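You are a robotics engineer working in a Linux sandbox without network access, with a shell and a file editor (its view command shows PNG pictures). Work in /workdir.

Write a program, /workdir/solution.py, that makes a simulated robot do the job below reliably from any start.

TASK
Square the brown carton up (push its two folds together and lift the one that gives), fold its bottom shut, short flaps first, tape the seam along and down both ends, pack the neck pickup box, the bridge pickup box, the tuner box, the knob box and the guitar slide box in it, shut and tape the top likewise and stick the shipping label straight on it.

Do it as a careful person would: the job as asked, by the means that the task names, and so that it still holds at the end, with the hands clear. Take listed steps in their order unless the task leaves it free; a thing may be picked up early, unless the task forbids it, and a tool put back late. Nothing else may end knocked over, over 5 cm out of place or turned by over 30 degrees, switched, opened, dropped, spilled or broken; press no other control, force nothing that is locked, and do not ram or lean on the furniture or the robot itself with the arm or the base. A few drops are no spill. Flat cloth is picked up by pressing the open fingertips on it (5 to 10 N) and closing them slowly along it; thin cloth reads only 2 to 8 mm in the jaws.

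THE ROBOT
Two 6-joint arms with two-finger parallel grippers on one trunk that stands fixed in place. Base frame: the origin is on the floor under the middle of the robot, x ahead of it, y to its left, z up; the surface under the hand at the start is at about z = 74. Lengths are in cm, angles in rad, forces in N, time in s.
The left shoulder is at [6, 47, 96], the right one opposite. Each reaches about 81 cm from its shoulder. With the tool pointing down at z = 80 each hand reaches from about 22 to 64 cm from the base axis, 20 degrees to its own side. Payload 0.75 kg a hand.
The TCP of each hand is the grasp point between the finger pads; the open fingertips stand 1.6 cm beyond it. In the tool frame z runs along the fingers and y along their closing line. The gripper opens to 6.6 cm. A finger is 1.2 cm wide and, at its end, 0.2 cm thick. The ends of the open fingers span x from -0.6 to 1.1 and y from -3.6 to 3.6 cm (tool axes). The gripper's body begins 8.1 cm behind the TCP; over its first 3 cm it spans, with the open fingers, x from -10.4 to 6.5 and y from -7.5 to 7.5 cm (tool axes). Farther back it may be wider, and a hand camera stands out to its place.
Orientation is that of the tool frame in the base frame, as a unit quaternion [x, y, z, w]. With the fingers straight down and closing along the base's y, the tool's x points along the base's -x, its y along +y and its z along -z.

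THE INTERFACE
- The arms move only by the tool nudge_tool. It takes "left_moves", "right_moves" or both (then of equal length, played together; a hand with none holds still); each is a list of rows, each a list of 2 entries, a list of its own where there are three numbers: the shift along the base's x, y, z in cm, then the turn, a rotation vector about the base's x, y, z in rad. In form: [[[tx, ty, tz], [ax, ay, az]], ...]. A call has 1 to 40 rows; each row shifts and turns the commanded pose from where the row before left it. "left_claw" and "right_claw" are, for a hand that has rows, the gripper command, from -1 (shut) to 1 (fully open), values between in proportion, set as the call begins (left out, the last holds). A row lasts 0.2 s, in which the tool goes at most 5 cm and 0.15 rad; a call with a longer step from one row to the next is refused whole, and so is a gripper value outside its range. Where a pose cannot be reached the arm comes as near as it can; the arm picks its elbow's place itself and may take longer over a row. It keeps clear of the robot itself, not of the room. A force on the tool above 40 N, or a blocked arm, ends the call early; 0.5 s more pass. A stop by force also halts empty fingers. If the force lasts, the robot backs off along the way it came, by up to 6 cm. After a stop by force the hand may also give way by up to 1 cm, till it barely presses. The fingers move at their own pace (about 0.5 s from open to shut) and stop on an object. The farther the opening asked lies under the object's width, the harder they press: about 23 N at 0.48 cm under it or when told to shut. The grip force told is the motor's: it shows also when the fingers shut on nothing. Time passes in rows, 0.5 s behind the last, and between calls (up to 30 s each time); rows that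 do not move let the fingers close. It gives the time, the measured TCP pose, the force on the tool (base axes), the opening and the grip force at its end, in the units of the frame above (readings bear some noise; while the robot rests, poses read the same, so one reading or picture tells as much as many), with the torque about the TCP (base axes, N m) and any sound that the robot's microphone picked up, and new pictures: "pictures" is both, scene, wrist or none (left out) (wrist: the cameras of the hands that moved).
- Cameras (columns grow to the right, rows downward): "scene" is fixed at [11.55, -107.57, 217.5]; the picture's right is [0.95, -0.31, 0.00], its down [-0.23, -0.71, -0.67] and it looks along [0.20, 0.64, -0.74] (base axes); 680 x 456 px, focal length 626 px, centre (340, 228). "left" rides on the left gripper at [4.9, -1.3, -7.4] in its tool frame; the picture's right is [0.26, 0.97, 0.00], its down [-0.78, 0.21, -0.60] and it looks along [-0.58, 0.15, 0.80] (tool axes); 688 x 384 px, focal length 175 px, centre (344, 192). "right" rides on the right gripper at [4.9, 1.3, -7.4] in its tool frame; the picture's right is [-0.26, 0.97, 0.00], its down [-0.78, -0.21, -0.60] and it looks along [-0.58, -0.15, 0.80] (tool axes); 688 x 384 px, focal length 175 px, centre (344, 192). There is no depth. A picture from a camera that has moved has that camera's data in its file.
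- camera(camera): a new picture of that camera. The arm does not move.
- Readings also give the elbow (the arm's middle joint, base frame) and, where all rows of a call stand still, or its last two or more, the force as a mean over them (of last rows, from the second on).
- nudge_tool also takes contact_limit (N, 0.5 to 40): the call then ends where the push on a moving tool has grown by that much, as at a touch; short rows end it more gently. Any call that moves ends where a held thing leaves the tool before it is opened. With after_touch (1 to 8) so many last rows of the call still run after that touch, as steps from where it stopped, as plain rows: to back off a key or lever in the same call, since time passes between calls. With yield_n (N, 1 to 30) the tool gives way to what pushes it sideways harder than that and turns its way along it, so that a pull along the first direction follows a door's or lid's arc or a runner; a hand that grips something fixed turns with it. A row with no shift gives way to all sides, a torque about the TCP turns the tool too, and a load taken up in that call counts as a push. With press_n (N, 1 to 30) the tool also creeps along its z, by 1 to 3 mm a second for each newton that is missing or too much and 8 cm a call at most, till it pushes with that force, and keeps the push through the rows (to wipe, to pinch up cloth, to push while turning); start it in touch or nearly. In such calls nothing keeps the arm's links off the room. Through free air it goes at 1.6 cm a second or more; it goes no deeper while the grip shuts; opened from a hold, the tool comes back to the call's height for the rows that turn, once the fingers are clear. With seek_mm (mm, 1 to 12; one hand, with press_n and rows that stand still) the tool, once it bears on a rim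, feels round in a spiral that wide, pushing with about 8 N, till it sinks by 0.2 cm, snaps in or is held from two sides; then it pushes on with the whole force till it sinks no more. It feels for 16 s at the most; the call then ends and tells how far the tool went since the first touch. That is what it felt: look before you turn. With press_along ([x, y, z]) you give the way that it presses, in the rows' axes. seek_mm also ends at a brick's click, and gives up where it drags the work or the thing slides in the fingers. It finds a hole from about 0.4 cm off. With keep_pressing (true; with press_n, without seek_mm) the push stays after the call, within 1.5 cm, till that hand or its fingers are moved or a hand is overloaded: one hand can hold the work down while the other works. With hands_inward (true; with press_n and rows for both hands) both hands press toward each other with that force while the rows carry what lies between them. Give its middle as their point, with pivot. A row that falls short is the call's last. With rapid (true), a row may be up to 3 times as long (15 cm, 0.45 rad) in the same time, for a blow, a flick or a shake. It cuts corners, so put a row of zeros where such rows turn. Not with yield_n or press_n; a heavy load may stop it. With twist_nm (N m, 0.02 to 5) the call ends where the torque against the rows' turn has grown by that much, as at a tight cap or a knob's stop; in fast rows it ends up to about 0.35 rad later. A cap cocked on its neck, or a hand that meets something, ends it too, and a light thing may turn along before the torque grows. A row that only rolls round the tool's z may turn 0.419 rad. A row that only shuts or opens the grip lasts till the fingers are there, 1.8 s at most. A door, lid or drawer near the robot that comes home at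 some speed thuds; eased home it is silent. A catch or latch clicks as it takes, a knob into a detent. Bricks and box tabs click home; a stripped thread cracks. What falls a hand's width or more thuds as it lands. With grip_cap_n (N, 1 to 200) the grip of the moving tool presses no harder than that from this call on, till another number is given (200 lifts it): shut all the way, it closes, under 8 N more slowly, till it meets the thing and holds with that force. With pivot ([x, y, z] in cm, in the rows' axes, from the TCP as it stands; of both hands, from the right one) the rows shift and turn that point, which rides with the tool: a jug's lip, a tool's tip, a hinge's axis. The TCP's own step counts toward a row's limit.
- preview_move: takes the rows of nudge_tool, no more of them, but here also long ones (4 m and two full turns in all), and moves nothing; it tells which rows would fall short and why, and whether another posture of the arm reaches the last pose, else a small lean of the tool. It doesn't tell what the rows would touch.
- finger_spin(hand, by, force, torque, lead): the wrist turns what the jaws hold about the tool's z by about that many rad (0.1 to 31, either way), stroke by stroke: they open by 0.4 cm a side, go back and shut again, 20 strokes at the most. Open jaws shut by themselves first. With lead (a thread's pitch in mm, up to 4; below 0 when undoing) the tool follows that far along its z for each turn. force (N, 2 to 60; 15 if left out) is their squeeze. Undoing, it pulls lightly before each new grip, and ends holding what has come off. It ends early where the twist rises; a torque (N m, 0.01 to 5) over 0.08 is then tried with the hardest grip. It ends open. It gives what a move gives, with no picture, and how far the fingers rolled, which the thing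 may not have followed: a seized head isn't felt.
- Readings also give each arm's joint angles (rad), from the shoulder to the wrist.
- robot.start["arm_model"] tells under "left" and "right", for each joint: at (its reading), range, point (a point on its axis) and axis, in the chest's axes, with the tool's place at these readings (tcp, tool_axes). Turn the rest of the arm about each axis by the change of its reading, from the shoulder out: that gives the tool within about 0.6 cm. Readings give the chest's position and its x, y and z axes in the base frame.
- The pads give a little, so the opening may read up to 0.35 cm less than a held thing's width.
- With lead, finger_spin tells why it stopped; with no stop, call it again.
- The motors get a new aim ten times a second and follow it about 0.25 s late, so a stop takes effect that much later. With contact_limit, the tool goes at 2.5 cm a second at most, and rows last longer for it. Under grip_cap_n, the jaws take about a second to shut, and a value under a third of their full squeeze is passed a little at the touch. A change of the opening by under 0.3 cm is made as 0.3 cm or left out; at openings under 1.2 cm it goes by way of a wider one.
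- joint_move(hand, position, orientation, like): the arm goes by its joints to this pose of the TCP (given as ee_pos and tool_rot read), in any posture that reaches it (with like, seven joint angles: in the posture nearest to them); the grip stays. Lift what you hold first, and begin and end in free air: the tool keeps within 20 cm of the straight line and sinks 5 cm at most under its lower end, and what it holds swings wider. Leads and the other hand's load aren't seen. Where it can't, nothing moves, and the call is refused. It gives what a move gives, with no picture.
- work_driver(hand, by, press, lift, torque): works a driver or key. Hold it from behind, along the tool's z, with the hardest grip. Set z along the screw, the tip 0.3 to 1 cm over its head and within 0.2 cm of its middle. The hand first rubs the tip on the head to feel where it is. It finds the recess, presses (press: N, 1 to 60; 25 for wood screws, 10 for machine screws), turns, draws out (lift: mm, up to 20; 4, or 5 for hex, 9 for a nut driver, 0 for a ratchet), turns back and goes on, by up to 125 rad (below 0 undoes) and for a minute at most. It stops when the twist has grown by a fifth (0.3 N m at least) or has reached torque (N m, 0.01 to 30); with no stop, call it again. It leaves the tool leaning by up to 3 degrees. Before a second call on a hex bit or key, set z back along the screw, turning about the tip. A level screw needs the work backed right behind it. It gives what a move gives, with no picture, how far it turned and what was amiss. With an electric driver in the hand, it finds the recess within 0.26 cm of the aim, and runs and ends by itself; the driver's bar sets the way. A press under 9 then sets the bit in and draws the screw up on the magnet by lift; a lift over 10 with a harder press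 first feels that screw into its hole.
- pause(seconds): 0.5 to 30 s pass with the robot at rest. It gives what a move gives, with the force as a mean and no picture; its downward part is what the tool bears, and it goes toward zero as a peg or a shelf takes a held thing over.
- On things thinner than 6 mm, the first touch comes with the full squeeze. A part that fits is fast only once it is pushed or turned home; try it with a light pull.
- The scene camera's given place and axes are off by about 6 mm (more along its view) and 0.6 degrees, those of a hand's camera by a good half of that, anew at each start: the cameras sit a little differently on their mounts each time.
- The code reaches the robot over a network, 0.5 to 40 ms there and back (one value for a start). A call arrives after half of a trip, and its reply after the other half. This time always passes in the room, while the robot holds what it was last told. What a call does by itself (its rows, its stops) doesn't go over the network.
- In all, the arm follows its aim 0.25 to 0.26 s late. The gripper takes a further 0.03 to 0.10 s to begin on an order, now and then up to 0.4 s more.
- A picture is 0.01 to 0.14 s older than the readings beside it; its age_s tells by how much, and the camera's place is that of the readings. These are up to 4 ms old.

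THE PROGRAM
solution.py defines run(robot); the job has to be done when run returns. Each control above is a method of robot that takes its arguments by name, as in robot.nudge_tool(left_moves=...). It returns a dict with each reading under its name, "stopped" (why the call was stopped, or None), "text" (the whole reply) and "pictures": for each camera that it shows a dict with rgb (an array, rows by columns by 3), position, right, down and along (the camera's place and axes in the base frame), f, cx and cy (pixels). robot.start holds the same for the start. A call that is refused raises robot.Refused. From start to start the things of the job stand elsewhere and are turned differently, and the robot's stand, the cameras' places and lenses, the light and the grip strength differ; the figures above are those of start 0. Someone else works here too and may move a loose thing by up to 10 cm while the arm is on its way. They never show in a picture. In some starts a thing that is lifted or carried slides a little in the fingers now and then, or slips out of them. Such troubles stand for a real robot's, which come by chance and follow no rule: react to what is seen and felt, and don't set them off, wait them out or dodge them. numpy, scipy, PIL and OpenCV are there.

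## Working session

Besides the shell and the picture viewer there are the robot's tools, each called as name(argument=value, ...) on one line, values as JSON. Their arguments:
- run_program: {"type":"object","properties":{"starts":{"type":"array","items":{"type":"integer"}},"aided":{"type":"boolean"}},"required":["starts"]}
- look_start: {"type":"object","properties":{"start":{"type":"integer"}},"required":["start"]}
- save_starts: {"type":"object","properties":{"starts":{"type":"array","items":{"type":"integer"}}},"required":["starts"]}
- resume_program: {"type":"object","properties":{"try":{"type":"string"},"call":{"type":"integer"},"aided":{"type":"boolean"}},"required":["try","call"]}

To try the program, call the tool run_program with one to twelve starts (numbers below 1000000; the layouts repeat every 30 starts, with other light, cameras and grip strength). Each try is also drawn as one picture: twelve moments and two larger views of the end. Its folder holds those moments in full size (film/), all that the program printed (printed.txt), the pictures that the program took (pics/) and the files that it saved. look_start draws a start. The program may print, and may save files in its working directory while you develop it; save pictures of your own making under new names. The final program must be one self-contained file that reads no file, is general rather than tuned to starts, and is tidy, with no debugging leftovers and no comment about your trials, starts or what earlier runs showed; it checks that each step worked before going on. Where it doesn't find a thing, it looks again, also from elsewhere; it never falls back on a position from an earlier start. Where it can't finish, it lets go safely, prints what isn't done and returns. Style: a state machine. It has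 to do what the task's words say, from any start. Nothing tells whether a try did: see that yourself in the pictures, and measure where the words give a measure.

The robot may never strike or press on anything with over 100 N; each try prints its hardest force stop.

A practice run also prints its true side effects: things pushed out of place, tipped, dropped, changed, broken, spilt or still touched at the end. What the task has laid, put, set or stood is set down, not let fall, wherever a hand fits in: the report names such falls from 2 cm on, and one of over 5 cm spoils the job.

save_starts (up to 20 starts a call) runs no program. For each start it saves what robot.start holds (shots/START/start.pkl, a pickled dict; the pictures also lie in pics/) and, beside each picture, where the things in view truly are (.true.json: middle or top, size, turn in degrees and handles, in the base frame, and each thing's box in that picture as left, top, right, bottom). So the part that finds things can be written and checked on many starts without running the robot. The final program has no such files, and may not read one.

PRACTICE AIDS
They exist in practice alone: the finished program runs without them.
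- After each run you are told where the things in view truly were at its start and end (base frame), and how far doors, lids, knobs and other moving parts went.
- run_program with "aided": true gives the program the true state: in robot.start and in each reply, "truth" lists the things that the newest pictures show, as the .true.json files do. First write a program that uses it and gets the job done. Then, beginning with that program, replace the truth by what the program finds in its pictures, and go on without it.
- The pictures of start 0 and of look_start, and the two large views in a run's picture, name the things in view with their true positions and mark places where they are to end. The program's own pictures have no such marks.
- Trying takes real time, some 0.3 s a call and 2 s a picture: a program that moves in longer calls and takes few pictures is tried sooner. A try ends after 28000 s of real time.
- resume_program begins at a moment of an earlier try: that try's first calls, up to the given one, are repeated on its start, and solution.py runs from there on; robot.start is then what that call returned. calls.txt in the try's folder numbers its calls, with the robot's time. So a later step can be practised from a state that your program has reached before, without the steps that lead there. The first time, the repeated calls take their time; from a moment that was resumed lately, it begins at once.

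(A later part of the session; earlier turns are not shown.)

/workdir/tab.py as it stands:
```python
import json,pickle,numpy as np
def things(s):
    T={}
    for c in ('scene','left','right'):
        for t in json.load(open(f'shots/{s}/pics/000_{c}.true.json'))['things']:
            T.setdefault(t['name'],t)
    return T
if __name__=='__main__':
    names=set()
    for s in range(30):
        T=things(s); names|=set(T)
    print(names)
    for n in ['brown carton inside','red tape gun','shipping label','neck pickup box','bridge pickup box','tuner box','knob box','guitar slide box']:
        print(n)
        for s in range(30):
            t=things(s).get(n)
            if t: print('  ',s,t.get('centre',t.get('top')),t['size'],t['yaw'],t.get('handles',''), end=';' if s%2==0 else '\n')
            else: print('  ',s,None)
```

```bash
cd /workdir; cat src/truth.py src/dev.py mock.py last.sh mk.sh
```

```text
def things(b,*cams):
    T={}
    for c in cams or ('scene',):
        T.update({t['name']:t for t in look(b,c)['truth']})
    return T
def wall(b):
    """true frame of the front wall: u, v (toward the top), w (into the carton)"""
    for cam in [('scene','left','right')]:
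        T=things(b,*cam)
        g=lambda n:T.get('brown carton '+n)
        if 'brown carton' in T and T['brown carton']['tilt']<5:
            c=T['brown carton']; return Pose(vec(c['centre'][0],c['centre'][1],74),Rz(c['yaw'])),T
        if g('inside'):
            i=g('inside'); R=Rz(i['yaw'])
            return Pose(vec(i['top'][0],i['top'][1],74)+R@vec(0,4.5,0),R),T
PARTS={'front bottom flap':((0,-5.05,-8.15),(-1,0,0)),'front top flap':((0,5.05,-8.15),(1,0,0)),'back bottom flap':((0,-5.05,8.15),(1,0,0)),'back top flap':((0,5.05,8.15),(-1,0,0)),
 'right bottom flap':((11.15,-4.7,0),(0,0,-1)),'right top flap':((11.15,4.7,0),(0,0,1)),'left bottom flap':((-11.15,-4.7,0),(0,0,1)),'left top flap':((-11.15,4.7,0),(0,0,-1)),
 'right wall':((11.15,0,0),(0,-1,0)),'left wall':((-11.15,0,0),(0,-1,0)),'back wall':((0,0,8.15),(0,-1,0))}
def boxpose(T):
    A=[];B=[];a=[];bb=[]
    for n,(p,ax) in PARTS.items():
        t=T.get('brown carton '+n)
        if t: A.append(p);B.append(t['centre' if 'wall' in n else 'pivot']);a.append(ax);bb.append(t['axis'])
    A,B,a,bb=(np.array(x,float) for x in (A,B,a,bb))
    R=Rotation.align_vectors(np.vstack([B-B.mean(0),bb*8]),np.vstack([A-A.mean(0),a*8]))[0].as_matrix()
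    return Pose(B.mean(0)-R@A.mean(0),R)
def panels(K):
    P={}
    for n,(p,ax) in PARTS.items():
        if 'flap' not in n: continue
        t=TRUTH.get('brown carton '+n,{}); v=np.sign(p[1]); R=rot(vec(*ax)*np.radians(t.get('now',0)))
        P[''.join(w[0] for w in n.split())]=(K@Pose(p,R)@Pose((0,4*v,0)),(22.2,8,.3) if ax[0] else (.3,8,15.6))
    P['body']=(K,(22.6,10.1,16.6))
    return P
def near(b,K):
    B=dict(rail=grid((-2.5,-7.5,-11.1),(2.5,7.5,-8.1),9),lump=grid((-11,-2.1,-13.5),(-5.4,2.1,-9.6),5),cam=grid((3,-2.5,-9.5),(6.5,2.5,-6.5),5))
    out=[]
    for h,a in b.arm.items():
        for k,p in B.items():
            for n,box in panels(K).items():
                c=clearance(a.pose(p),*box)
                if c<1.2: out.append('%s.%s-%s %.1f'%(h[0],k,n,c))
    if out: print('   NEAR',*out)
class Truth:
    def see_flat(b): return wall(b)[0]
    def see_tube(b):
        P,T=wall(b)
        for n in ('right wall','left wall'):
            if 'brown carton '+n in T: return P,T['brown carton '+n]['now']
        return P,180-T['brown carton back wall']['now']
    def see_gun(b):
        for cam in [('scene','right')]:
            t=things(b,*cam).get('red tape gun')
            if t: return Pose(t['centre'],Rz(t['yaw']))
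        if 'red tape gun' not in TRUTH: return b.peek_gun()
        return Pose(TRUTH['red tape gun']['centre'],Rz(TRUTH['red tape gun']['yaw']))
    def peek_gun(b):
        b.travel(95,right=place((42,-30,95),tool(0,25,0)))
        t=things(b,'right','scene')['red tape gun']; return Pose(t['centre'],Rz(t['yaw']))
    def see_box(b,full=True):
        if MOCK: return b.K
        T=things(b,*(('scene','left','right') if full else ('scene',)))
        if sum('brown carton '+n in T for n in PARTS)<3: T.update(things(b,'left','right'))
        K=boxpose(T)
        print('BOX t',b.reply['time_s'],K.p,'u',K.R[:,0],'v',K.R[:,1],' '.join(''.join(w[0] for w in n.split()[2:])+'=%.0f'%t['now'] for n,t in sorted(T.items()) if 'now' in t and abs(t['now'])>1.5))
        near(b,K)
        return K
    def see_item(b,name,*cams):
        for cam in cams+('scene','left','right'):
            t=things(b,cam).get(name)
            if t: return Pose(t['centre'],Rz(t['yaw']))
        t=TRUTH[name]; return Pose(t['centre'],Rz(t['yaw']))
    def where(b,name,F,cam='scene'):
        T=things(b,cam)
        print('  ',*['%s %s y%.0f t%.0f'%(n[:4],F.local(t['centre']).round(1),wrap(t['yaw']-F.yaw,180),t['tilt']) for n,t in T.items() if n.endswith('box') and (n==name or name is None) and abs(F.local(t['centre'])[1])<13])
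    def obstacles(b,name):
        things(b,'scene'); L=TRUTH['shipping label']; L=Pose(L['centre'],Rz(L['yaw']))
        O=[(L@Pose((0,0,-3.75)),(7.6,11.4,7.5)),(L@Pose((0,2.6,-3.75)),(12,11.8,7.5))]
        O+=[(level(b.see_box()),(29,33,22))] if b.erect else [(b.see_flat()@Pose((8,0,0)),(38,26,3))]
        g=TRUTH['red tape gun']; O+=[(Pose(g['centre'],Rz(g['yaw'])),g['size'])]
        return O+[(Pose(t['centre'],Rz(t['yaw'])),t['size']) for n,t in TRUTH.items() if n.endswith('box') and n!=name]
    def see_label(b):
        things(b,'scene','left'); L=TRUTH['shipping label']; return Pose(L['centre'],Rz(L['yaw']))

import builtins,pickle,json
MOCK=globals().get('MOCK',False)
np.set_printoptions(precision=2, suppress=True, linewidth=170, legacy='1.25')
_LOG=open('log.txt','w')
def print(*a): builtins.print(*a,file=_LOG); _LOG.flush()
_take=Body.take
TRUTH={}; DATA=[]
def take(s,o):
    _take(s,o)
    for t in o.get('truth',[]) or []: TRUTH[t['name']]=t
    if o.get('stopped'): print('STOP',o['stopped'][:90])
    extra=[l for l in o.get('text','').split('\n') if l and not l.startswith(('left_','right_','time_s','chest','left joints','right joints','truth','stopped','picture','stops so'))]
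    if extra and o is not s.robot.start: print('  TXT',str(extra)[:400])
    return o
Body.take=take
def sh(b,h,tag='',part=TIP,F=None):
    a=b.arm[h]; p=a.pose(part)
    print(tag,h[0],'tip',(p if F is None else F.local(p)).round(2),'F',a.force.round(),'w',a.width)
def cart(b,tag=''):
    T={t['name']:t for t in b.reply['truth']}
    s=' '.join(''.join(w[0] for w in n.split()[2:])+'=%.0f'%t['now'] for n,t in sorted(T.items()) if 'now' in t)
    c=T.get('brown carton'); i=T.get('brown carton inside')
    print(tag,'t',b.reply['time_s'],s,(c['centre'],c['yaw'],c['tilt']) if c else '', (i['top'],i['yaw']) if i else '')
def look(b,*cams):
    for c in cams:
        o=b.robot.camera(camera=c)
        if not MOCK:
            import traceback
            DATA.append(dict(cam=c,time=b.reply['time_s'],where=[f'{f.name}:{f.lineno}' for f in traceback.extract_stack() if 'solution' in f.filename][1:-1],truth=o.get('truth'),pic={k:v for k,v in o['pictures'][c].items() if k!='rgb'},hands={h:(a.pose.p,a.pose.R,a.width) for h,a in b.arm.items()}))
            pickle.dump(DATA,open('data.pkl','wb'))
        for t in o.get('truth',[]) or []: TRUTH[t['name']]=t
    return o
CAMS={'left':(vec(4.9,-1.3,-7.4),np.array([[.26,.97,0],[-.78,.21,-.6],[-.58,.15,.8]])),'right':(vec(4.9,1.3,-7.4),np.array([[-.26,.97,0],[-.78,-.21,-.6],[-.58,-.15,.8]]))}
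def aim(h,tgt,dist,R,px=(344,120)):
    c,A=CAMS[h]; d=unit(A.T@vec((px[0]-344)/175,(px[1]-192)/175,1))
    return place(tgt,R,c+dist*d)
def where(b):
    """true frame of the front wall (lying carton)"""
    o=look(b,'scene'); T={t['name']:t for t in o['truth']}
    if 'brown carton' in T:
        c=T['brown carton']; return Pose(vec(c['centre'][0],c['centre'][1],74),Rz(c['yaw']))
    i=T['brown carton inside']; R=Rz(i['yaw'])
    return Pose(vec(i['top'][0],i['top'][1],74)+R@vec(0,4.5,0),R)
def ang(b,tag=''):
    o=look(b,'scene'); T={t['name']:t for t in o['truth']}
    s=' '.join(''.join(w[0] for w in n.split()[2:])+'=%.0f'%t['now'] for n,t in sorted(T.items()) if 'now' in t and abs(t['now'])>1.5)
    c=T.get('brown carton')
    print(tag,'t',b.reply['time_s'],s,(c['centre'],c['yaw'],c['tilt']) if c else '')
"""kinematic stand-in for the robot: catches python errors and unreachable poses"""
import sys,os,pickle,runpy,numpy as np,json,copy
from scipy.spatial.transform import Rotation as Rot
s=int(sys.argv[1]) if len(sys.argv)>1 else 0
st=pickle.load(open(f'/workdir/shots/{s}/start.pkl','rb'))
from tab import things
if len(sys.argv)>2: st['right_ee_pos']=[35,-15,92]
os.chdir('/workdir'); TR=things(s); TR.setdefault('red tape gun',dict(name='red tape gun',centre=[50,-22,76.9],yaw=0,size=[30.7,12.5,5.8],handles=[[40,-24,76]])); TR=list(TR.values())
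os.makedirs(f'/tmp/mock{s}',exist_ok=True); os.chdir(f'/tmp/mock{s}')
sys.path.insert(0,'/workdir'); import geo,kin
for h in ('left','right'):
    e=os.environ.get(h[0].upper()+'Q')
    if e:
        A=geo.Arm(h); q=np.array(eval(e)); P=A.forward(q); st[h+'_ee_pos']=P.p.tolist(); st[h+'_tool_rot']=Rot.from_matrix(P.R).as_quat().tolist(); st[h+'_joint angles']=np.insert(q*A.signs,2,0).tolist()
G=runpy.run_path('/workdir/solution.py',init_globals={'MOCK':True})
W=set()
def warn(n,h,k,*a):
    if (n,h,k) not in W: W.add((n,h,k)); import traceback; print('mock:',k,h,[f'{f.name}:{f.lineno}' for f in traceback.extract_stack() if 'solution' in f.filename][1:3],*a)
class R:
    class Refused(Exception): pass
    def __init__(s):
        s.o=dict(st); s.o['truth']=TR; s.start=dict(s.o); s.n=0; s.q={}
    def nudge_tool(s,**k):
        n=0; seq={h:[geo.Pose(s.o[h+'_ee_pos'],Rot.from_quat(s.o[h+'_tool_rot']).as_matrix())] for h in ('left','right')}
        for h in ('left','right'):
            if h+'_claw' in k: s.o[h+'_grip_width']=(k[h+'_claw']+1)*3.3
            if h+'_moves' not in k: continue
            p=np.array(s.o[h+'_ee_pos']);M=Rot.from_quat(s.o[h+'_tool_rot']); n=len(k[h+'_moves']); assert 0<n<=40
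            for t,a in k[h+'_moves']:
                assert np.linalg.norm(t)<=5 and np.linalg.norm(a)<=.15,('row',h,t,a)
                p=p+t;M=Rot.from_rotvec(a)*M
                P=geo.Pose(p,M.as_matrix()); seq[h].append(P); A=geo.Arm(h); w=s.o[h+'_grip_width']; q0=s.q.get(h,np.delete(s.o[h+'_joint angles'],2)*A.signs); q=A.joints(P,q0)
                if q is None: warn(s.n,h,'reach',p); continue
                s.q[h]=q
                if min((q-A.LOW).min(),(A.HIGH-q).min())<.08 or q[2]<.42: warn(s.n,h,'limit',p,q)
                if abs(q-q0).max()>.45: warn(s.n,h,'fast joint',p,q)
                if geo.plat(P,w,16,83)<1.5: warn(s.n,h,'platform',p,geo.plat(P,w,16,83))
            s.o[h+'_ee_pos']=p.tolist();s.o[h+'_tool_rot']=M.as_quat().tolist()
            A=G['Arm'](h);P=G['Pose'](p,M.as_matrix());q=A.joints(P,np.delete(s.o[h+'_joint angles'],2)*A.signs)
            q=s.q.get(h)
            if q is not None: s.o[h+'_joint angles']=np.insert(q*A.signs,2,0).tolist()
        d=min(kin.dist(*[kin.cloud(h,seq[h][min(i,len(seq[h])-1)],s.o[h+'_grip_width']) for h in seq]) for i in range(0,n+1,2))
        if d<3: warn(s.n,'both','arms',round(d,1))
        s.n+=1;s.o['time_s']+=.5+.2*n; s.o['text']='';s.o['stopped']=None
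        return dict(s.o)
    def joint_move(s,hand,position,orientation,like):
        s.o[hand+'_ee_pos']=position; s.o[hand+'_tool_rot']=orientation; s.o[hand+'_joint angles']=like; s.q[hand]=np.delete(like,2)*geo.Arm(hand).signs; s.n+=1; s.o['time_s']+=4
        return dict(s.o)
    def camera(s,camera): return dict(pictures={camera:st['pictures'][camera]},truth=TR,text='')
    def preview_move(s,**k): return dict(text='')
    def pause(s,seconds): return dict(s.o)
r=R();G['run'](r);os.system('grep FAILED log.txt');print('mock ok',r.n,'calls',round(r.o['time_s']),'s')
#!/bin/bash
# last.sh [cols] : logs of the newest run number
n=$(ls /workdir/runs | sort | tail -1 | cut -c1-3); date
for d in /workdir/runs/${n}_*; do echo $d; cut -c1-${1:-170} $(find $d -name log.txt) | grep -v "stops so far"; done
#!/bin/bash
cd /workdir; cat src/core.py src/dev.py "$@" > solution.py; python3 -m py_compile solution.py
```

```bash
cd /workdir; for s in 3 6 8 16 12 29; do echo "#### $s"; cut -c1-200 $(find runs/106_start$s -name log.txt) | sed -n '/===== carry/,$p' | grep -v 'stops so' | head -40; done
```

```text
#### 3
===== carry 32.5
floors 0.5209998390902711 0.5259410852527224
 l tip [-19.03   0.03   0.62] F [-8.  8.  6.] w 0.0
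 r tip [19.36  0.28  0.47] F [-10. -10.   5.] w 0.0
 l tip [-18.47  -0.16   0.92] F [-13.   9.  10.] w 0.0
 r tip [18.24 -0.02  0.54] F [10.  5. -6.] w 0.0
carry [ 5.5  -8.41  0.  ] -77.0 left over [-1.22  1.4   0.  ] -88.0
===== open 50.5
floors 0.009620619750938975 0.14292782254916858
  TXT ["left hand out of reach, approached as far as the arm can: row 1 (row 1: the arm would meet the robot's body; short by 0.4 cm and 0.017 rad)"]
FAILED Failed('a pose is out of reach')
#### 6
===== carry 57.0
floors 1.0814927626356394 0.5970414700303308
 l tip [-19.83   0.04   1.27] F [12.  2. -2.] w 0.0
 r tip [18.39  0.31  0.66] F [ -8. -15.   7.] w 0.0
 l tip [-21.63   2.61   1.74] F [-8. 14. 14.] w 0.0
 r tip [17.86  0.22  0.78] F [-8. -3.  3.] w 0.0
carry [  3.21 -24.24   0.  ] -109.99999999999999 left over [-3.28 15.98  0.  ] -113.0
===== carry 79.4
floors 0.8566979845113053 0.6364668652085015
 l tip [-19.66   0.12   1.28] F [12.  0. -2.] w 0.0
 r tip [18.71  0.3   0.61] F [ -7. -12.   5.] w 0.0
 l tip [-19.7    1.31   1.7 ] F [ 9. -1.  2.] w 0.0
 r tip [18.28 -0.04  0.56] F [-8. -3.  2.] w 0.0
carry [  3.28 -15.98   0.  ] -113.0 left over [-4.46 11.24  0.  ] -116.00000000000001
===== carry 97.5
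floors 0.9293365681058446 0.6258776516813185
 l tip [-19.93   0.24   1.29] F [ 6.  1. -2.] w 0.0
 r tip [18.92  0.41  0.28] F [-10. -15.   8.] w 0.0
 l tip [-20.04   0.88   0.77] F [13. -5. -5.] w 0.0
 r tip [18.61 -0.03  0.3 ] F [-8. -5.  3.] w 0.0
carry [  4.46 -11.24   0.  ] -116.00000000000001 left over [-0.38  0.9   0.  ] -92.0
===== open 115.4
floors -0.41640731787088603 0.23592310232014313
  TXT ["left hand out of reach, approached as far as the arm can: row 1 (row 1: the arm would meet the robot's body; short by 0.9 cm and 0.017 rad)"]
FAILED Failed('a pose is out of reach')
#### 8
===== carry 28.7
floors 0.5009569688822694 0.7878817788688053
 l tip [-19.47   0.02   0.38] F [-9. 12. 12.] w 0.0
 r tip [19.13  0.13  0.69] F [-12. -21.  17.] w 0.0
 l tip [-19.83   0.31   0.11] F [-13.  13.   9.] w 0.0
 r tip [19.08  0.18  0.65] F [-10.  -7.   4.] w 0.0
carry [ 17.82 -12.11   0.  ] -92.99999999999999 left over [-0.5  0.6  0. ] -89.99999999999999
===== open 49.9
floors 0.23779416617501292 0.31439334256644713
pin l tip [  3.71 -12.48   0.75] F [-14.  11.  18.] w 0.0
45 t 74.4 bw=178 lw=2 
FAILED AssertionError()
#### 16
===== carry 54.7
floors 0.6353372215641911 0.7150369218033574
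 l tip [-19.52   0.2    0.29] F [-13.  15.  16.] w 0.0
 r tip [19.97  0.58  0.83] F [-10. -12.   3.] w 0.0
 l tip [-19.92   0.58   0.42] F [-14.  12.  11.] w 0.0
 r tip [19.41  0.64  0.72] F [ 8. -2. -4.] w 0.0
carry [  9.2  -11.88   0.  ] -68.00000000000001 left over [0.2 0.2 0. ] -89.99999999999999
===== open 75.4
floors -0.2741425928390355 0.2627118871349552
  TXT ['the left wrist leant on something, up to 12 N']
STOP stopped in row 4 (left hand): the force on the tool passed its limit at 40 N (the readings
  TXT ['the left wrist leant on something, up to 11 N']
FAILED Failed("stopped in row 4 (left hand): the force on the tool passed its limit at 40 N (the readings are from after the stop) (hand on the robot's body); the commanded pose is now the measured on
#### 12
===== carry 51.2
floors 0.5306449613023204 0.10011416431700298
 l tip [-19.83   0.26   0.64] F [-10.   7.   4.] w 0.0
 r tip [19.19  0.5  -0.19] F [-13. -15.   8.] w 0.0
 l tip [-19.97   1.36   1.14] F [-4.  7. 10.] w 0.0
 r tip [18.2  -0.27 -0.03] F [ 5.  2. -6.] w 0.0
carry [ -0.54 -16.34   0.  ] -100.0 left over [ 0.09 11.19  0.  ] -101.0
===== carry 70.6
floors 0.49816953948803755 0.11186262859064017
 l tip [-19.63   0.31   0.81] F [-10.   6.   4.] w 0.0
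 r tip [18.92  0.94  0.13] F [ -9. -11.   4.] w 0.0
 l tip [-18.97   0.41   1.06] F [ 8. -5. -3.] w 0.0
 r tip [17.91  0.3   0.45] F [-5. -2.  3.] w 0.0
carry [ -0.09 -11.19   0.  ] -101.0 left over [-0.49  8.02  0.  ] -100.0
===== carry 86.4
floors 0.4681732378291684 0.13857182557097475
 l tip [-19.64   0.26   0.64] F [-10.   7.   4.] w 0.0
 r tip [19.21  0.73 -0.03] F [-11. -11.   4.] w 0.0
 l tip [-19.33   0.67   0.93] F [10. -4. -2.] w 0.0
 r tip [18.16  0.12  0.09] F [-8. -3.  3.] w 0.0
carry [ 0.49 -8.02  0.  ] -100.0 left over [-0.89  4.32  0.  ] -100.0
===== open 101.7
floors 0.5279560876647822 -0.16006814637263744
pin l tip [  2.71 -11.3    0.65] F [-8. 11. 16.] w 0.0
45 t 126.2 bw=167 lw=13 
FAILED AssertionError()
#### 29
===== carry 29.0
floors 0.6609419224499135 0.14397751089189798
 l tip [-19.37   0.09   0.42] F [-8.  6.  3.] w 0.0
 r tip [19.01  0.4  -0.14] F [ -9. -11.   4.] w 0.0
 l tip [-19.57   0.43   0.45] F [-9.  9.  4.] w 0.0
 r tip [18.52  0.   -0.04] F [ 9.  3. -8.] w 0.0
carry [  1.7 -12.    0. ] -89.99999999999999 left over [-0.04  0.6   0.  ] -91.0
===== open 46.8
floors 0.16668752836824874 -0.2086059277716572
pin l tip [  2.99 -11.44   0.44] F [-8. 10. 14.] w 0.0
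45 t 71.0 bw=138 lw=42 
top t 78.9 bw=45 rw=135 ([53.0, 2.3, 74.2], -89.0, 0)
rest t 83.8 bw=96 rw=84 ([53.0, 2.3, 74.2], -89.0, 0)
top t 90.4 bw=45 rw=135 ([53.0, 2.3, 74.2], -89.0, 0)
rest t 95.3 bw=90 lw=90 rw=90 ([53.0, 2.3, 74.2], -89.0, 0)
free t 96.9 bw=90 lw=90 rw=90 ([53.0, 2.3, 74.2], -89.0, 0)
===== stand 96.9
BOX t 96.9 [53.01  2.34 82.38] u [ 0.02 -1.    0.  ] v [1.   0.02 0.  ] bw=90 lw=90 rw=90
 l tip [1.8  9.95 9.36] F [-1. -1.  1.] w 0.24
 r tip [ 1.99 -9.94  9.47] F [-4. -1.  3.] w 0.25
BOX t 106.9 [52.24  1.39 82.39] u [ 0.01 -1.   -0.  ] v [ 1.    0.01 -0.  ] bw=90 lw=90 rw=90
BOX t 109.0 [52.06  1.7  90.57] u [ 0.02 -1.   -0.  ] v [ 1.    0.02 -0.01] bw=90 lbf=-2 lw=90 rw=90
BOX t 115.0 [41.95  0.02 90.4 ] u [ 0.02 -1.    0.04] v [-0.03 -0.04 -1.  ] bw=93 lbf=-19 lw=87 rbf=-28 rw=87
BOX t 116.3 [41.6   0.07 88.27] u [ 0.02 -1.    0.05] v [-0.05 -0.05 -1.  ] bw=94 lbf=-20 lw=86 rbf=-31 rw=86
BOX t 117.5 [43.85  0.42 87.13] u [ 0.06 -1.   -0.  ] v [-0.  0. -1.] bw=93 lbf=-6 lw=87 rbf=-12 rw=87
BOX t 119.1 [43.85  0.42 87.13] u [ 0.06 -1.   -0.  ] v [-0.  0. -1.] bw=93 lbf=-6 lw=87 rbf=-12 rw=87
===== tuck 119.1
BOX t 119.1 [43.85  0.42 87.13] u [ 0.06 -1.   -0.  ] v [-0.  0. -1.] bw=93 lbf=-6 lw=87 rbf=-12 rw=87
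down l [0.65 6.82 5.02] [-3.  8. 24.] 2 w0.0 r [ 0.02 -6.75  3.26] [2. 2. 5.] 1 w0.0
up l [ 0.21 14.05  8.93] [10. -5. -3.] 0 w0.0 r [ 0.16 -6.9   2.94] [2. 2. 2.] 0 w0.0
fork l [-9.37  6.97  5.14] [-2.  5. 16.] 2 w6.5 r [ 0.16 -7.66  3.89] [ 9.  5. -3.] 1 w0.0
fork l [-8.08  6.89  5.14] [-11.   8.  13.] 2 w4.0 r [ 0.19 -7.69  3.91] [ 9.  3. -3.] 1 w0.0
30 l [-7.45  6.98  5.59] [-9.  6.  9.] 2 w3.0 r [ 0.22 -7.74  3.94] [ 8.  4. -2.] 1 w0.0
lean l [-6.67  8.17  5.61] [-9.  4.  1.] 1 w1.4 r [ 0.17 -7.7   3.98] [ 8.  4. -4.] 1 w0.0
pinch l [-6.64  8.18  5.64] [-8.  4.  1.] 1 w0.0 r [ 0.13 -7.68  3.98] [ 7.  3. -2.] 1 w0.0
anchor l [-6.48  7.99  4.47] [-2.  3. 11.] 0 w0.0 r [ 0.15 -7.7   4.  ] [ 6.  3. -2.] 1 w0.0
BOX t 144.6 [40.65 -0.22 87.1 ] u [ 0.77 -0.64  0.  ] v [ 0.02  0.02 -1.  ] bbf=-6 bw=132 lw=48 rbf=2 rw=48
   NEAR l.rail-bbf 1.1 r.rail-fbf -0.1 r.rail-rbf 0.2 r.cam-fbf 1.2
out l [-6.52  7.87  4.45] [-5.  5. 14.] 0 w0.0 r [  0.31 -11.92  15.61] [ 1.  2. -4.] 0 w0.0
BOX t 147.2 [40.32 -0.54 87.14] u [ 0.76 -0.65  0.  ] v [-0. -0. -1.] bbf=-6 btf=-2 bw=132 ftf=2 lw=48 rbf=2 rw=48
```

```bash
cd /workdir; for s in 15 21; do echo "#### $s"; cut -c1-200 $(find runs/106_start$s -name log.txt) | grep -v 'stops so' | tail -14; done; ls runs/106_start15
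```

```text
#### 15
BOX t 624.6 [36.18  0.71 79.24] u [-0.09 -1.    0.  ] v [-0.  0.  1.] bbf=90 btf=20 bw=92 ftf=90 lbf=90 ltf=90 lw=88 rtf=90
left out l [-5.58 14.76  7.54] [ 7. -4. -6.] 0 w3.0 r [ 3.02 -6.86  5.74] [-1. -1. 13.] 0 w0.0
BOX t 627.4 [36.72  0.66 79.23] u [-0.15 -0.99  0.  ] v [0. 0. 1.] bbf=90 btf=9 bw=92 ftf=90 lbf=90 ltf=90 lw=88 rbf=90 rtf=90 rw=88
near l [-10.67   2.86  11.95] [-4.  5.  0.] 0 w0.0 r [ 2.81 -6.72  5.73] [-0. -1. 11.] 0 w0.0
45 l [-4.17  2.85 10.19] [-9.  7.  2.] 1 w0.0 r [ 2.8  -6.71  5.73] [-0. -1. 12.] 0 w0.0
88 l [-1.72  2.42  6.1 ] [-10.  10.  16.] 2 w0.0 r [ 2.8  -6.71  5.72] [-1. -0. 12.] 0 w0.0
held l [-1.73  2.42  6.08] [-6.  3.  6.] 0 w0.0 r [ 2.8  -6.7   5.72] [-0. -1. 13.] 0 w0.0
BOX t 637.2 [36.71  0.68 79.22] u [-0.15 -0.99  0.  ] v [0. 0. 1.] btf=90 bw=92 ftf=90 ltf=90 lw=88 rbf=90 rtf=90 rw=88
free l [-4.89 15.59 13.49] [ 5. -3. -3.] 0 w0.0 r [  4.81 -14.53  12.33] [ 7.  5. -3.] 0 w0.0
BOX t 639.8 [36.72  0.7  79.23] u [-0.15 -0.99 -0.  ] v [ 0. -0.  1.] btf=46 bw=92 fbf=90 ftf=48 ltf=89 lw=88 rbf=90 rtf=89 rw=88
===== shift 639.8
BOX t 639.8 [36.72  0.7  79.23] u [-0.15 -0.99 -0.  ] v [ 0. -0.  1.] btf=46 bw=92 fbf=90 ftf=48 ltf=89 lw=88 rbf=90 rtf=89 rw=88
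  TXT ["right hand out of reach, approached as far as the arm can: row 7 (row 7: the arm can't take that pose from this posture; short by 0.4 cm and 0.035 rad)"]
FAILED Failed('a pose is out of reach')
#### 21
BOX t 652.5 [39.77  2.4  79.22] u [-0.13 -0.99 -0.  ] v [-0. -0.  1.] btf=20 bw=90 ftf=90 lbf=90 ltf=90 lw=90 rtf=90 rw=90
left out l [-5.42 15.02  7.58] [ 9. -4. -5.] 0 w3.0 r [ 2.58 -6.46  5.88] [ 1. -0. 12.] 0 w0.0
BOX t 655.2 [39.77  2.4  79.22] u [-0.13 -0.99 -0.  ] v [-0. -0.  1.] btf=10 bw=90 ftf=90 lbf=90 ltf=90 lw=90 rtf=90 rw=90
near l [-10.71   2.89  11.79] [-6.  5.  1.] 0 w0.0 r [ 2.48 -6.36  5.89] [ 0. -0. 12.] 0 w0.0
45 l [-4.02  2.53 10.32] [-8.  5.  2.] 1 w0.0 r [ 2.48 -6.36  5.89] [-0.  0. 12.] 0 w0.0
88 l [-1.23  2.87  5.29] [-4.  3.  6.] 1 w0.0 r [ 2.48 -6.36  5.89] [ 0.  0. 12.] 0 w0.0
held l [-1.07  2.77  5.24] [-3.  2.  8.] 0 w0.0 r [ 2.47 -6.36  5.89] [-0.  1. 12.] 0 w0.0
BOX t 665.0 [39.77  2.39 79.21] u [-0.13 -0.99  0.  ] v [0. 0. 1.] btf=90 bw=90 ftf=90 ltf=90 lw=90 rtf=90 rw=90
free l [-5.33 14.89 13.1 ] [ 7. -4. -2.] 0 w0.0 r [  4.71 -14.48  12.3 ] [ 8.  4. -4.] 0 w0.0
BOX t 667.4 [39.77  2.4  79.22] u [-0.13 -0.99 -0.  ] v [-0. -0.  1.] btf=46 bw=90 ftf=49 lbf=90 ltf=87 lw=90 rtf=87 rw=90
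===== shift 667.4
BOX t 667.4 [39.77  2.4  79.22] u [-0.13 -0.99 -0.  ] v [-0. -0.  1.] btf=46 bw=90 ftf=49 lbf=90 ltf=87 lw=90 rtf=87 rw=90
  TXT ["right hand out of reach, approached as far as the arm can: row 8 (row 8: the arm can't take that pose from this posture; short by 2.0 cm and 0.122 rad)"]
FAILED Failed('a pose is out of reach')
calls.txt
data.pkl
film
film.png
log.txt
pics
printed.txt
solution.py
```

View /workdir/runs/106_start29/film.png

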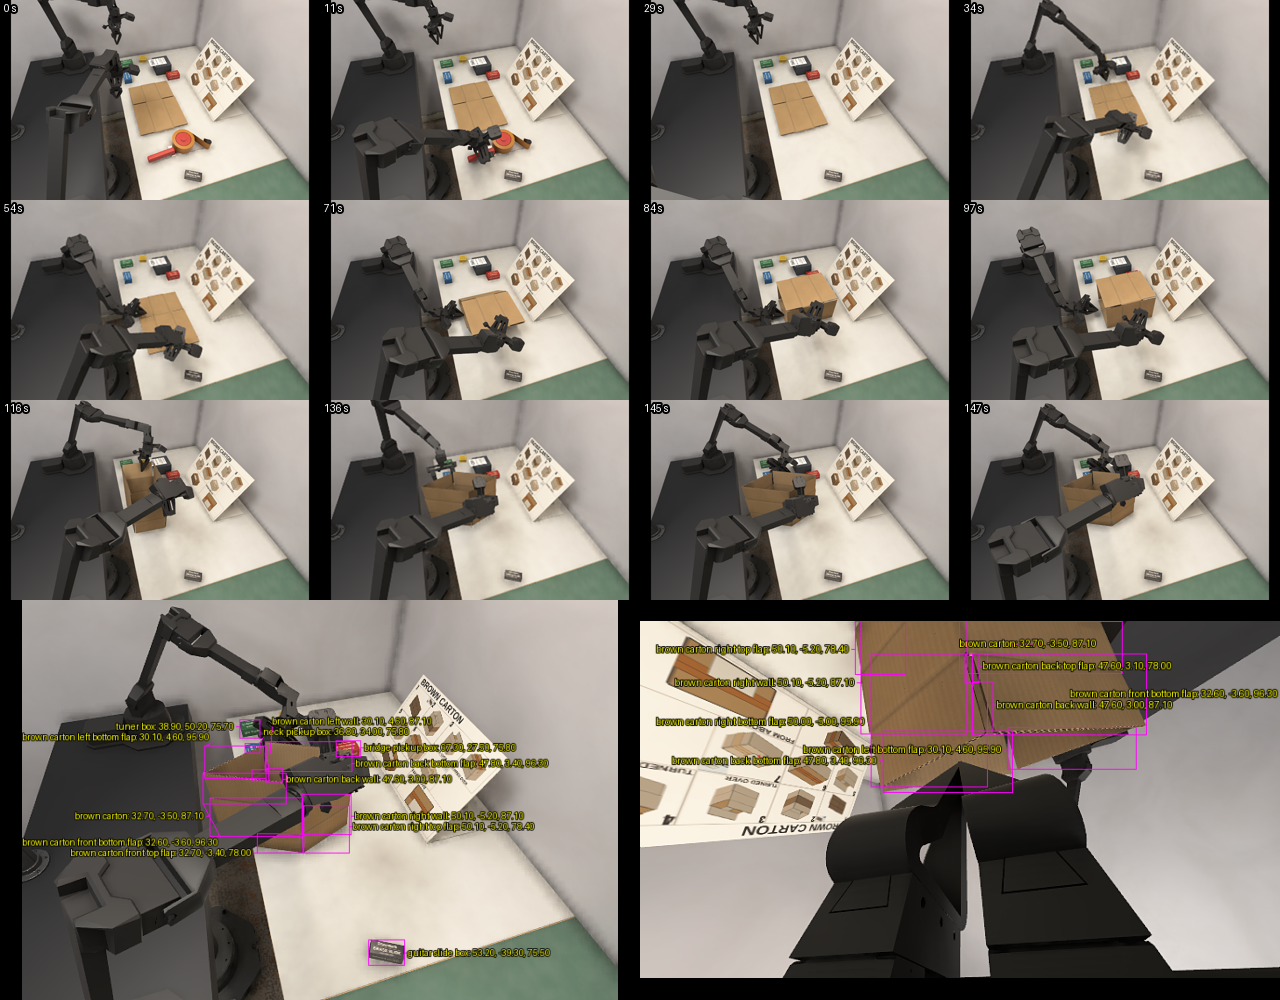

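```bash
cd /workdir; cat geo.py | head -60; cat kin.py; cat util.py; cat tab.py; cat mont.py; tail -30 runs/106_start29/printed.txt
```

```text
"""dev: gripper point model, clearances"""
exec(open('/workdir/src/core.py').read())
import itertools
np.set_printoptions(precision=2, suppress=True, linewidth=170)
def boxpts(lo,hi,n=4): return np.array(list(itertools.product(*[np.linspace(a,b,n) for a,b in zip(lo,hi)])))
def body(width=0):
    h=width/2
    return dict(rail=boxpts((-3,-7.5,-11.1),(3,7.5,-8.1),6),lump=boxpts((-10.4,-2.1,-11.1),(-3,2.1,-8.1)),cam=boxpts((3,-2,-11.1),(6.5,2,-7.4)),wrist=boxpts((-3,-3,-22),(3,3,-11)))
def fingers(width=0,start=0.):
    P=[]
    for s in (-1,1):
        for t in np.linspace(start,1,8):
            z=1.6-9.7*t
            for x in (-.35-2.65*t,.85+2.15*t):
                for y in (0,.2+3*t): P.append((x,s*(width/2+y),z))
    return np.array(P)
def allpts(width=0): return np.vstack(list(body(width).values())+[fingers(width)])
def boxdist(pts,F,half):
    d=np.abs(F.local(pts))-half
    return (np.linalg.norm(np.maximum(d,0),axis=1)+np.minimum(d.max(1),0)).min()
def plat(pose,width=0,x0=20,z0=83):
    p=pose(allpts(width)); d=np.stack([p[:,0]-x0,p[:,2]-z0],1)
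    return (np.linalg.norm(np.maximum(d,0),axis=1)+np.minimum(d.max(1),0)).min()
if __name__=='__main__':
    D={(90,0):((23,29,31,36),(20,23,26,30)),(90,-30):((23,28,32,34),(20,23,26,29)),(0,0):((19,27,31,37),(17,18,19,29)),(0,-30):((22,27,29,34),(19,20,21,28))}
    for x0,z0 in ((20,83),(16,83),(14,84),(14,82)):
        r=[plat(place((x,12,z),tool(az,t,roll)),6.6,x0,z0) for (roll,az),v in D.items() for z,xs in zip((74.5,82),v) for t,x in zip((0,30,45,60),xs)]
        print(x0,z0,np.array(r).round(1),np.std(r))
"""dev: arm clearances and kinematic checks"""
exec(open('/workdir/geo.py').read().split("if __name__")[0])
from scipy.spatial import cKDTree
A={h:Arm(h) for h in HANDS}
def body2():
    return np.vstack([boxpts((-2.5,-7.5,-11.1),(2.5,7.5,-8.1),6),boxpts((-10.4,-2.5,-14),(-3,2.5,-8.8),5),boxpts((3,-3,-11.5),(7,3.5,-7.2)),boxpts((-3,-3,-22),(3,3,-11),5)])
def elbow(arm,q):
    a=q[1]+arm.BEND; return arm.shoulder+rot([0,0,q[0]])@(arm.UPPER*vec(np.sin(a),0,np.cos(a)))
def cloud(h,pose,width=0,fing=True):
    arm=A[h]; q=arm.joints(pose); P=[pose(body2())]+([pose(fingers(width))] if fing else [])
    if q is not None:
        e=elbow(arm,q); w=pose(0,0,-20); d=unit(w-e); n=unit(np.cross(d,UP)); m=np.cross(d,n)
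        P.append(np.array([e+t*(w-e)+3*(np.cos(a)*n+np.sin(a)*m) for t in np.linspace(0,1,16) for a in np.arange(8)*np.pi/4]))
    return np.vstack(P)
def dist(a,b): return cKDTree(a).query(b)[0].min()
def gunpts():
    c=lambda x,y,r,z0,z1:[(x+r*np.cos(a),y+r*np.sin(a),z) for a in np.arange(24)*np.pi/12 for z in np.linspace(z0,z1,3)]
    return np.array(c(2.7,.75,5.5,-2.9,2.9)+c(14.1,-5,1.25,-2.9,2.9)+list(boxpts((-15.35,-3,-2.9),(-3.4,-.5,.5),5)))
def gunpose(roller,lean,az=0):
    R=Rz(az)@Ry(-lean)@np.array([[0,1,0],[0,0,-1],[-1,0,0.]])
    return place(roller,R,(14.1,-5,0))
def follow(h,poses,near=None,n=6):
    arm=A[h]; Q=[]; q=near
    for a,b in zip(poses,poses[1:]):
        for t in np.linspace(0,1,n):
            q=arm.joints(a.toward(b,t),q)
            if q is None: return None
            Q.append(q)
    return np.array(Q)
def qmargin(Q): return min((Q-Arm.LOW).min(),(Arm.HIGH-Q).min(),Q[:,2].min()-Arm.BEND-.25)
import numpy as np, json, cv2
from PIL import Image
exec(open('/workdir/src/xbase.py').read()); exec(open('/workdir/src/xkin.py').read())
def load(f):
    f=f[:-4] if f.endswith('.png') else f
    c={k:(np.array(v) if isinstance(v,list) else v) for k,v in json.load(open(f+'.json')).items()}
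    c['rgb']=np.array(Image.open(f+'.png').convert('RGB')); return c
def proj(c,P):
    d=np.asarray(P,float)-c['position']; z=d@c['along']
    return np.stack([c['cx']+c['f']*(d@c['right'])/z,c['cy']+c['f']*(d@c['down'])/z],-1)
def back(c,u,v,z):
    d=c['along']+c['right']*(u-c['cx'])/c['f']+c['down']*(v-c['cy'])/c['f']
    return c['position']+d*(z-c['position'][2])/d[2]
def rect(c,o,yaw,z,xr,yr,k=25,grid=True):
    xs=np.arange(xr[0],xr[1],1/k); ys=np.arange(yr[1],yr[0],-1/k)
    X,Y=np.meshgrid(xs,ys); P=np.stack([X,Y,0*X],-1)@Rz(yaw).T+[o[0],o[1],z]
    uv=(proj(c,P)-.5).astype(np.float32); im=cv2.remap(c['rgb'],uv[...,0],uv[...,1],cv2.INTER_CUBIC)
    if grid:
        for x in range(int(xr[0]),int(xr[1])):
            for y in range(int(yr[0]),int(yr[1])):
                cv2.circle(im,(int((x-xr[0])*k),int((yr[1]-y)*k)),2 if x%5==0 and y%5==0 else 1,(0,0,255) if x or y else (0,255,0),-1)
    return im
import json,pickle,numpy as np
def things(s):
    T={}
    for c in ('scene','left','right'):
        for t in json.load(open(f'shots/{s}/pics/000_{c}.true.json'))['things']:
            T.setdefault(t['name'],t)
    return T
if __name__=='__main__':
    names=set()
    for s in range(30):
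        T=things(s); names|=set(T)
    print(names)
    for n in ['brown carton inside','red tape gun','shipping label','neck pickup box','bridge pickup box','tuner box','knob box','guitar slide box']:
        print(n)
        for s in range(30):
            t=things(s).get(n)
            if t: print('  ',s,t.get('centre',t.get('top')),t['size'],t['yaw'],t.get('handles',''), end=';' if s%2==0 else '\n')
            else: print('  ',s,None)
import sys
from PIL import Image, ImageDraw
def mont(files,out,cols=2,scale=1.0,crop=None):
    ims=[Image.open(f).convert('RGB') for f in files]
    if crop: ims=[i.crop(crop) for i in ims]
    ims=[i.resize((int(i.width*scale),int(i.height*scale)),Image.LANCZOS) for i in ims]
    w=max(i.width for i in ims);h=max(i.height for i in ims)
    W=Image.new('RGB',(w*cols,h*((len(ims)+cols-1)//cols)))
    for k,i in enumerate(ims):
        ImageDraw.Draw(i).text((3,3),files[k].split('/')[-1][:-4],fill=(255,255,0))
        W.paste(i,(w*(k%cols),h*(k//cols)))
    W.save(out)
if __name__=='__main__':
    import argparse
    a=argparse.ArgumentParser(); a.add_argument('files',nargs='+'); a.add_argument('-c',type=int,default=2); a.add_argument('-s',type=float,default=1); a.add_argument('-k'); a.add_argument('-o',default='/workdir/pics/v.png')
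    a=a.parse_args(); mont(a.files,a.o,a.c,a.s,tuple(map(int,a.k.split(','))) if a.k else None)
```

```bash
cd /workdir; for i in 1 2 3 4 5 6; do echo "## e$i"; cat src/e$i.py; done; ls runs | head -50 | tr '\n' ' '
```

```text
## e1
def run(robot):
    b=Bot(robot)
    print({k:v for k,v in robot.start.items() if k=='truth'})
    o=b.go(left=([45,35,100],DOWN),right=([45,-20,100],DOWN),pictures='both'); print(o['text']); print(o.keys())
    b.show('left');b.show('right')
    for i in range(3):
        b.go(left=(None,None),right=(None,None)); b.show('left');b.show('right')
    # sheet
    b.go(left=([58,18,104],Rz(-20)@Ry(-25)@DOWN),pictures='wrist'); b.show('left')
    b.go(left=([66,14,103],Rz(-20)@Ry(-25)@DOWN),pictures='wrist'); b.show('left')
    b.go(left=([64,14,92],Rz(-20)@Ry(-25)@DOWN),pictures='wrist'); b.show('left')
    # feeder
    b.go(left=([52,36,92],DOWN),pictures='wrist'); b.show('left')
    b.go(left=([48,36,85],Ry(-30)@DOWN),pictures='wrist'); b.show('left')
    b.go(left=([45,40,105],DOWN))
    # gun
    b.go(right=([42,-22,90],DOWN),pictures='wrist'); b.show('right')
    b.go(right=([52,-20,90],Ry(20)@DOWN),pictures='wrist'); b.show('right')
    b.go(right=([60,-20,85],Ry(20)@DOWN),pictures='wrist'); b.show('right')
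    b.go(right=([60,-20,90],Rz(80)@DOWN))
    b.go(right=([60,-29,80],Rz(80)@DOWN),pictures='wrist'); b.show('right')
    b.go(right=([60,-29,90],Rz(80)@DOWN))
    b.go(right=([62,-10,90],Rz(-80)@DOWN))
    b.go(right=([62,-10,80],Rz(-80)@DOWN),pictures='wrist'); b.show('right')
    o=robot.camera(camera='scene'); print(o.keys(), o['text'])
    o=robot.preview_move(right_moves=[[[100,0,0],[0,0,0]]]); print(o)
## e2
def run(robot):
    b=Bot(robot)
    b.go(left=([50,25,102],Rz(-30)@Ry(-50)@DOWN),right=([45,-25,100],DOWN))
    for tgt,d in (([83,11,94],17),([83,1,94],19)):
        T=aim('left',tgt,d,Rz(-30)@Ry(-45)@DOWN,(344,110)); print(T[0],ik('left',*T))
        b.go(left=T,pictures='wrist'); b.show('left')
    b.go(left=([50,35,100],Rz(-30)@Ry(-50)@DOWN))
    for tgt,d,R in (([63,-18,78],12,Rz(25)@Ry(-25)@DOWN),([63,-18,78],14,Rz(80)@Ry(-15)@DOWN)):
        T=aim('right',tgt,d,R,(344,100)); print(T[0],ik('right',*T))
        T[0][2]=max(T[0][2],84)
        if ik('right',*T) is not None: b.go(right=T,pictures='wrist'); b.show('right')
    R=Rz(6+10)@DOWN
    b.go(right=([41.5,-24.1,88],R),pictures='wrist'); b.show('right')
    b.go(right=([41.5,-24.1,76.9],R),pictures='wrist'); b.show('right')
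    b.go(right=(None,None),right_claw=-1,hold=4,pictures='wrist'); b.show('right')
    b.go(right=([41.5,-24.1,92],R),pictures='both'); b.show('right'); print(b.truth['red tape gun'])
    R=Rz(80)@DOWN
    b.go(right=([38,-10,92],R),pictures='both'); b.show('right'); g=b.truth['red tape gun']; print(g)
    head=np.array(g['centre'])+Rz(g['yaw'])@np.array([13,2,0])
    for R,d in ((Rz(-50)@Ry(-30)@DOWN,13),(Rz(-90)@Ry(-45)@DOWN,14),(Rz(-20)@Ry(-10)@DOWN,14)):
        T=aim('left',head+[0,0,3],d,R,(344,80)); print(T[0],ik('left',*T))
        b.go(left=T,pictures='wrist'); b.show('left')
## e3
def gun(b):
    g=b.truth['red tape gun']; print('   gun',g['centre'],g['yaw'],g['tilt'],g['handles'],g['foot_top_z']); return g
def run(robot):
    b=Bot(robot)
    b.go(right=([42,-24,90],DOWN),pictures='wrist')
    for tilt,lx,z in ((0,-4.6,76.0),(30,-4.6,76.0),(45,-4.6,76.0),(55,-4.4,76.3),(-30,-6,76.0)):
        g=gun(b); R=Rz(g['yaw'])@Ry(-tilt)@DOWN
        p=np.array(g['centre'])+Rz(g['yaw'])@[lx,-1.76,0]; p[2]=z
        print('== tilt',tilt,ik('right',p,R))
        b.go(right=(p+[0,0,9],R),right_claw=0.5)
        b.go(right=(p,R),step=2,hold=1); b.show('right')
        e=p-b.pose('right')[0]
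        b.go(right=(p+e*.8,R)); b.show('right')
        b.go(right=(None,None),right_claw=-1,hold=3,pictures='wrist'); b.show('right'); gun(b)
        b.go(right=(p+[0,0,6],R),step=1); b.show('right'); gun(b)
        b.go(right=(None,None),hold=5,pictures='wrist'); b.show('right'); gun(b)
        b.go(right=(p,R),step=1)
        b.go(right=(None,None),right_claw=0.5,hold=3)
        b.go(right=(p+[0,0,9],R),pictures='wrist')
## e4
def run(robot):
    b=Bot(robot)
    C=np.array([43.8,14.0,74.]); yaw=-90; U=Rz(yaw)@[1,0,0]; V=Rz(yaw+90)@[1,0,0]; W=np.array([0,0,1.])
    P=lambda u,v,w: C+u*U+v*V+w*W
    RL=tool(-40,25,0)
    RR=tool(0,8,90)
    b.go(left=tip(P(-2,0,8),RL),right=tip(P(17,-15,8),RR),left_claw=-1,right_claw=-1,pictures='both')
    reach(b,left=tip(P(-2,0,1.2),RL),right=tip(P(17,-14.5,.6),RR),step=1.5); sh(b,'left');sh(b,'right'); cart(b)
    shift(b,left=-W*.8,right=V*2.2,step=.4); sh(b,'left');sh(b,'right'); cart(b)
    for a in (10,20,30,45,60,80,100):
        t=np.radians(a); r=7.
        b.go(right=tip(P(17,-5-r*np.cos(t),1.+r*np.sin(t)),tool(0,8+a*.5,90)),step=.6); sh(b,'right'); cart(b,a)
    b.go(right=tip(P(17,-14,12),tool(0,40,90)),pictures='both'); cart(b,'rel')
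    b.go(right=(None,None),hold=15); cart(b,'rel')
## e5
def run(robot):
    b=Bot(robot)
    C=np.array([48.6,16.4,74.]); yaw=-85; U=Rz(yaw)@[1,0,0]; V=Rz(yaw+90)@[1,0,0]
    P=lambda u,v,w: C+u*U+v*V+w*W
    loc=lambda p: np.array([(p-C)@U,(p-C)@V,p[2]-74]).round(2)
    F=(.25,-3.3,1.6)
    RL=tool(0,40,90); RR=tool(90,20,90)
    b.go(left=pt(P(1,-11,8),RL,F),right=pt(P(29,-3,9),RR,F),left_claw=1,right_claw=1)
    reach(b,left=pt(P(1,-11,2.5),RL,F),right=pt(P(28.5,-3,2.5),RR,F),kw=dict(pictures='both')); cart(b)
    touch(b,'left',-W*4,5); sh(b,'left'); zl=loc(at(b,'left',F)); print('touch left',zl); cart(b)
    touch(b,'right',-W*4,5); sh(b,'right'); zr=loc(at(b,'right',F)); print('touch right',zr)
    b.go(left=pt(P(1,-11,zl[2]+2),RL,F)); b.go(left=pt(P(1,-15.5,zl[2]+2),RL,F))
    reach(b,n=3,left=pt(P(1,-15.5,zl[2]+.1),RL,F),kw=dict(pictures='wrist')); print(loc(at(b,'left',F)))
    for i in range(5):
        shift(b,left=V*.8,step=.4,kw=dict(pictures='wrist' if i in(2,4) else 'none')); print(loc(at(b,'left',F))); sh(b,'left'); cart(b)
    touch(b,'left',-W*2,6); sh(b,'left'); print(loc(at(b,'left',F))); cart(b)
    shift(b,left=-W*.8); sh(b,'left'); print(loc(at(b,'left',F))); cart(b)
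    for a in (0,4,8,15,25):
        t=np.radians(a); r=15.2
        b.go(right=pt(P(11+r*np.cos(t)-.5,-3,zr[2]+.3+r*np.sin(t)),RR,F),step=.5); sh(b,'right'); print(loc(at(b,'right',F))); cart(b,a)
    b.go(right=(None,None),left=(None,None),pictures='both')
## e6
def run(robot):
    b=Bot(robot)
    C=np.array([49.7,16.2,74.]); yaw=-87; U=Rz(yaw)@[1,0,0]; V=Rz(yaw+90)@[1,0,0]
    P=lambda u,v,w: C+u*U+v*V+w*W
    loc=lambda p: np.array([(p-C)@U,(p-C)@V,p[2]-74]).round(2)
    F=(.25,-3.3,1.6)
    RL=tool(0,40,90); RR=tool(90,20,90)
    b.go(right=pt(P(28.5,-3,3),RR,F))
    b.go(right=pt(P(28.5,-3,1.5),RR,F)); sh(b,'right')
    touch(b,'right',-W*4,7); sh(b,'right'); zr=loc(at(b,'right',F)); print('touch right',zr)
    shift(b,right=W*.3)
    shift(b,right=-U*2.2,step=.4); sh(b,'right'); print(loc(at(b,'right',F))); cart(b)
    for a in (4,8,15,25,40):
        t=np.radians(a); r=15.0
        b.go(right=pt(P(11+r*np.cos(t)-.5,-3,zr[2]+.8+r*np.sin(t)),RR,F),step=.5,pictures='both' if a in(15,40) else 'none'); sh(b,'right'); print(loc(at(b,'right',F))); cart(b,a)
003_start2 004_start0 005_start0 006_start0 007_start0 008_start0 009_start0 010_start0 011_start0 012_start9 013_start9 014_start9 015_start0 016_start0 017_start0 018_start0 018_start17 018_start9 019_start0 020_start0 021_start0 022_start0 023_start0 024_start9 025_start9 026_start9 027_start9 028_start9 029_start7 030_start7 031_start7 032_start7 033_start7 034_start13 034_start7 034_start8 035_start13 035_start7 035_start8 036_start7 037_start7 038_start7 039_start7 040_start7 041_start7 042_start7 043_start7 044_start7 045_start7 046_start7 
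```

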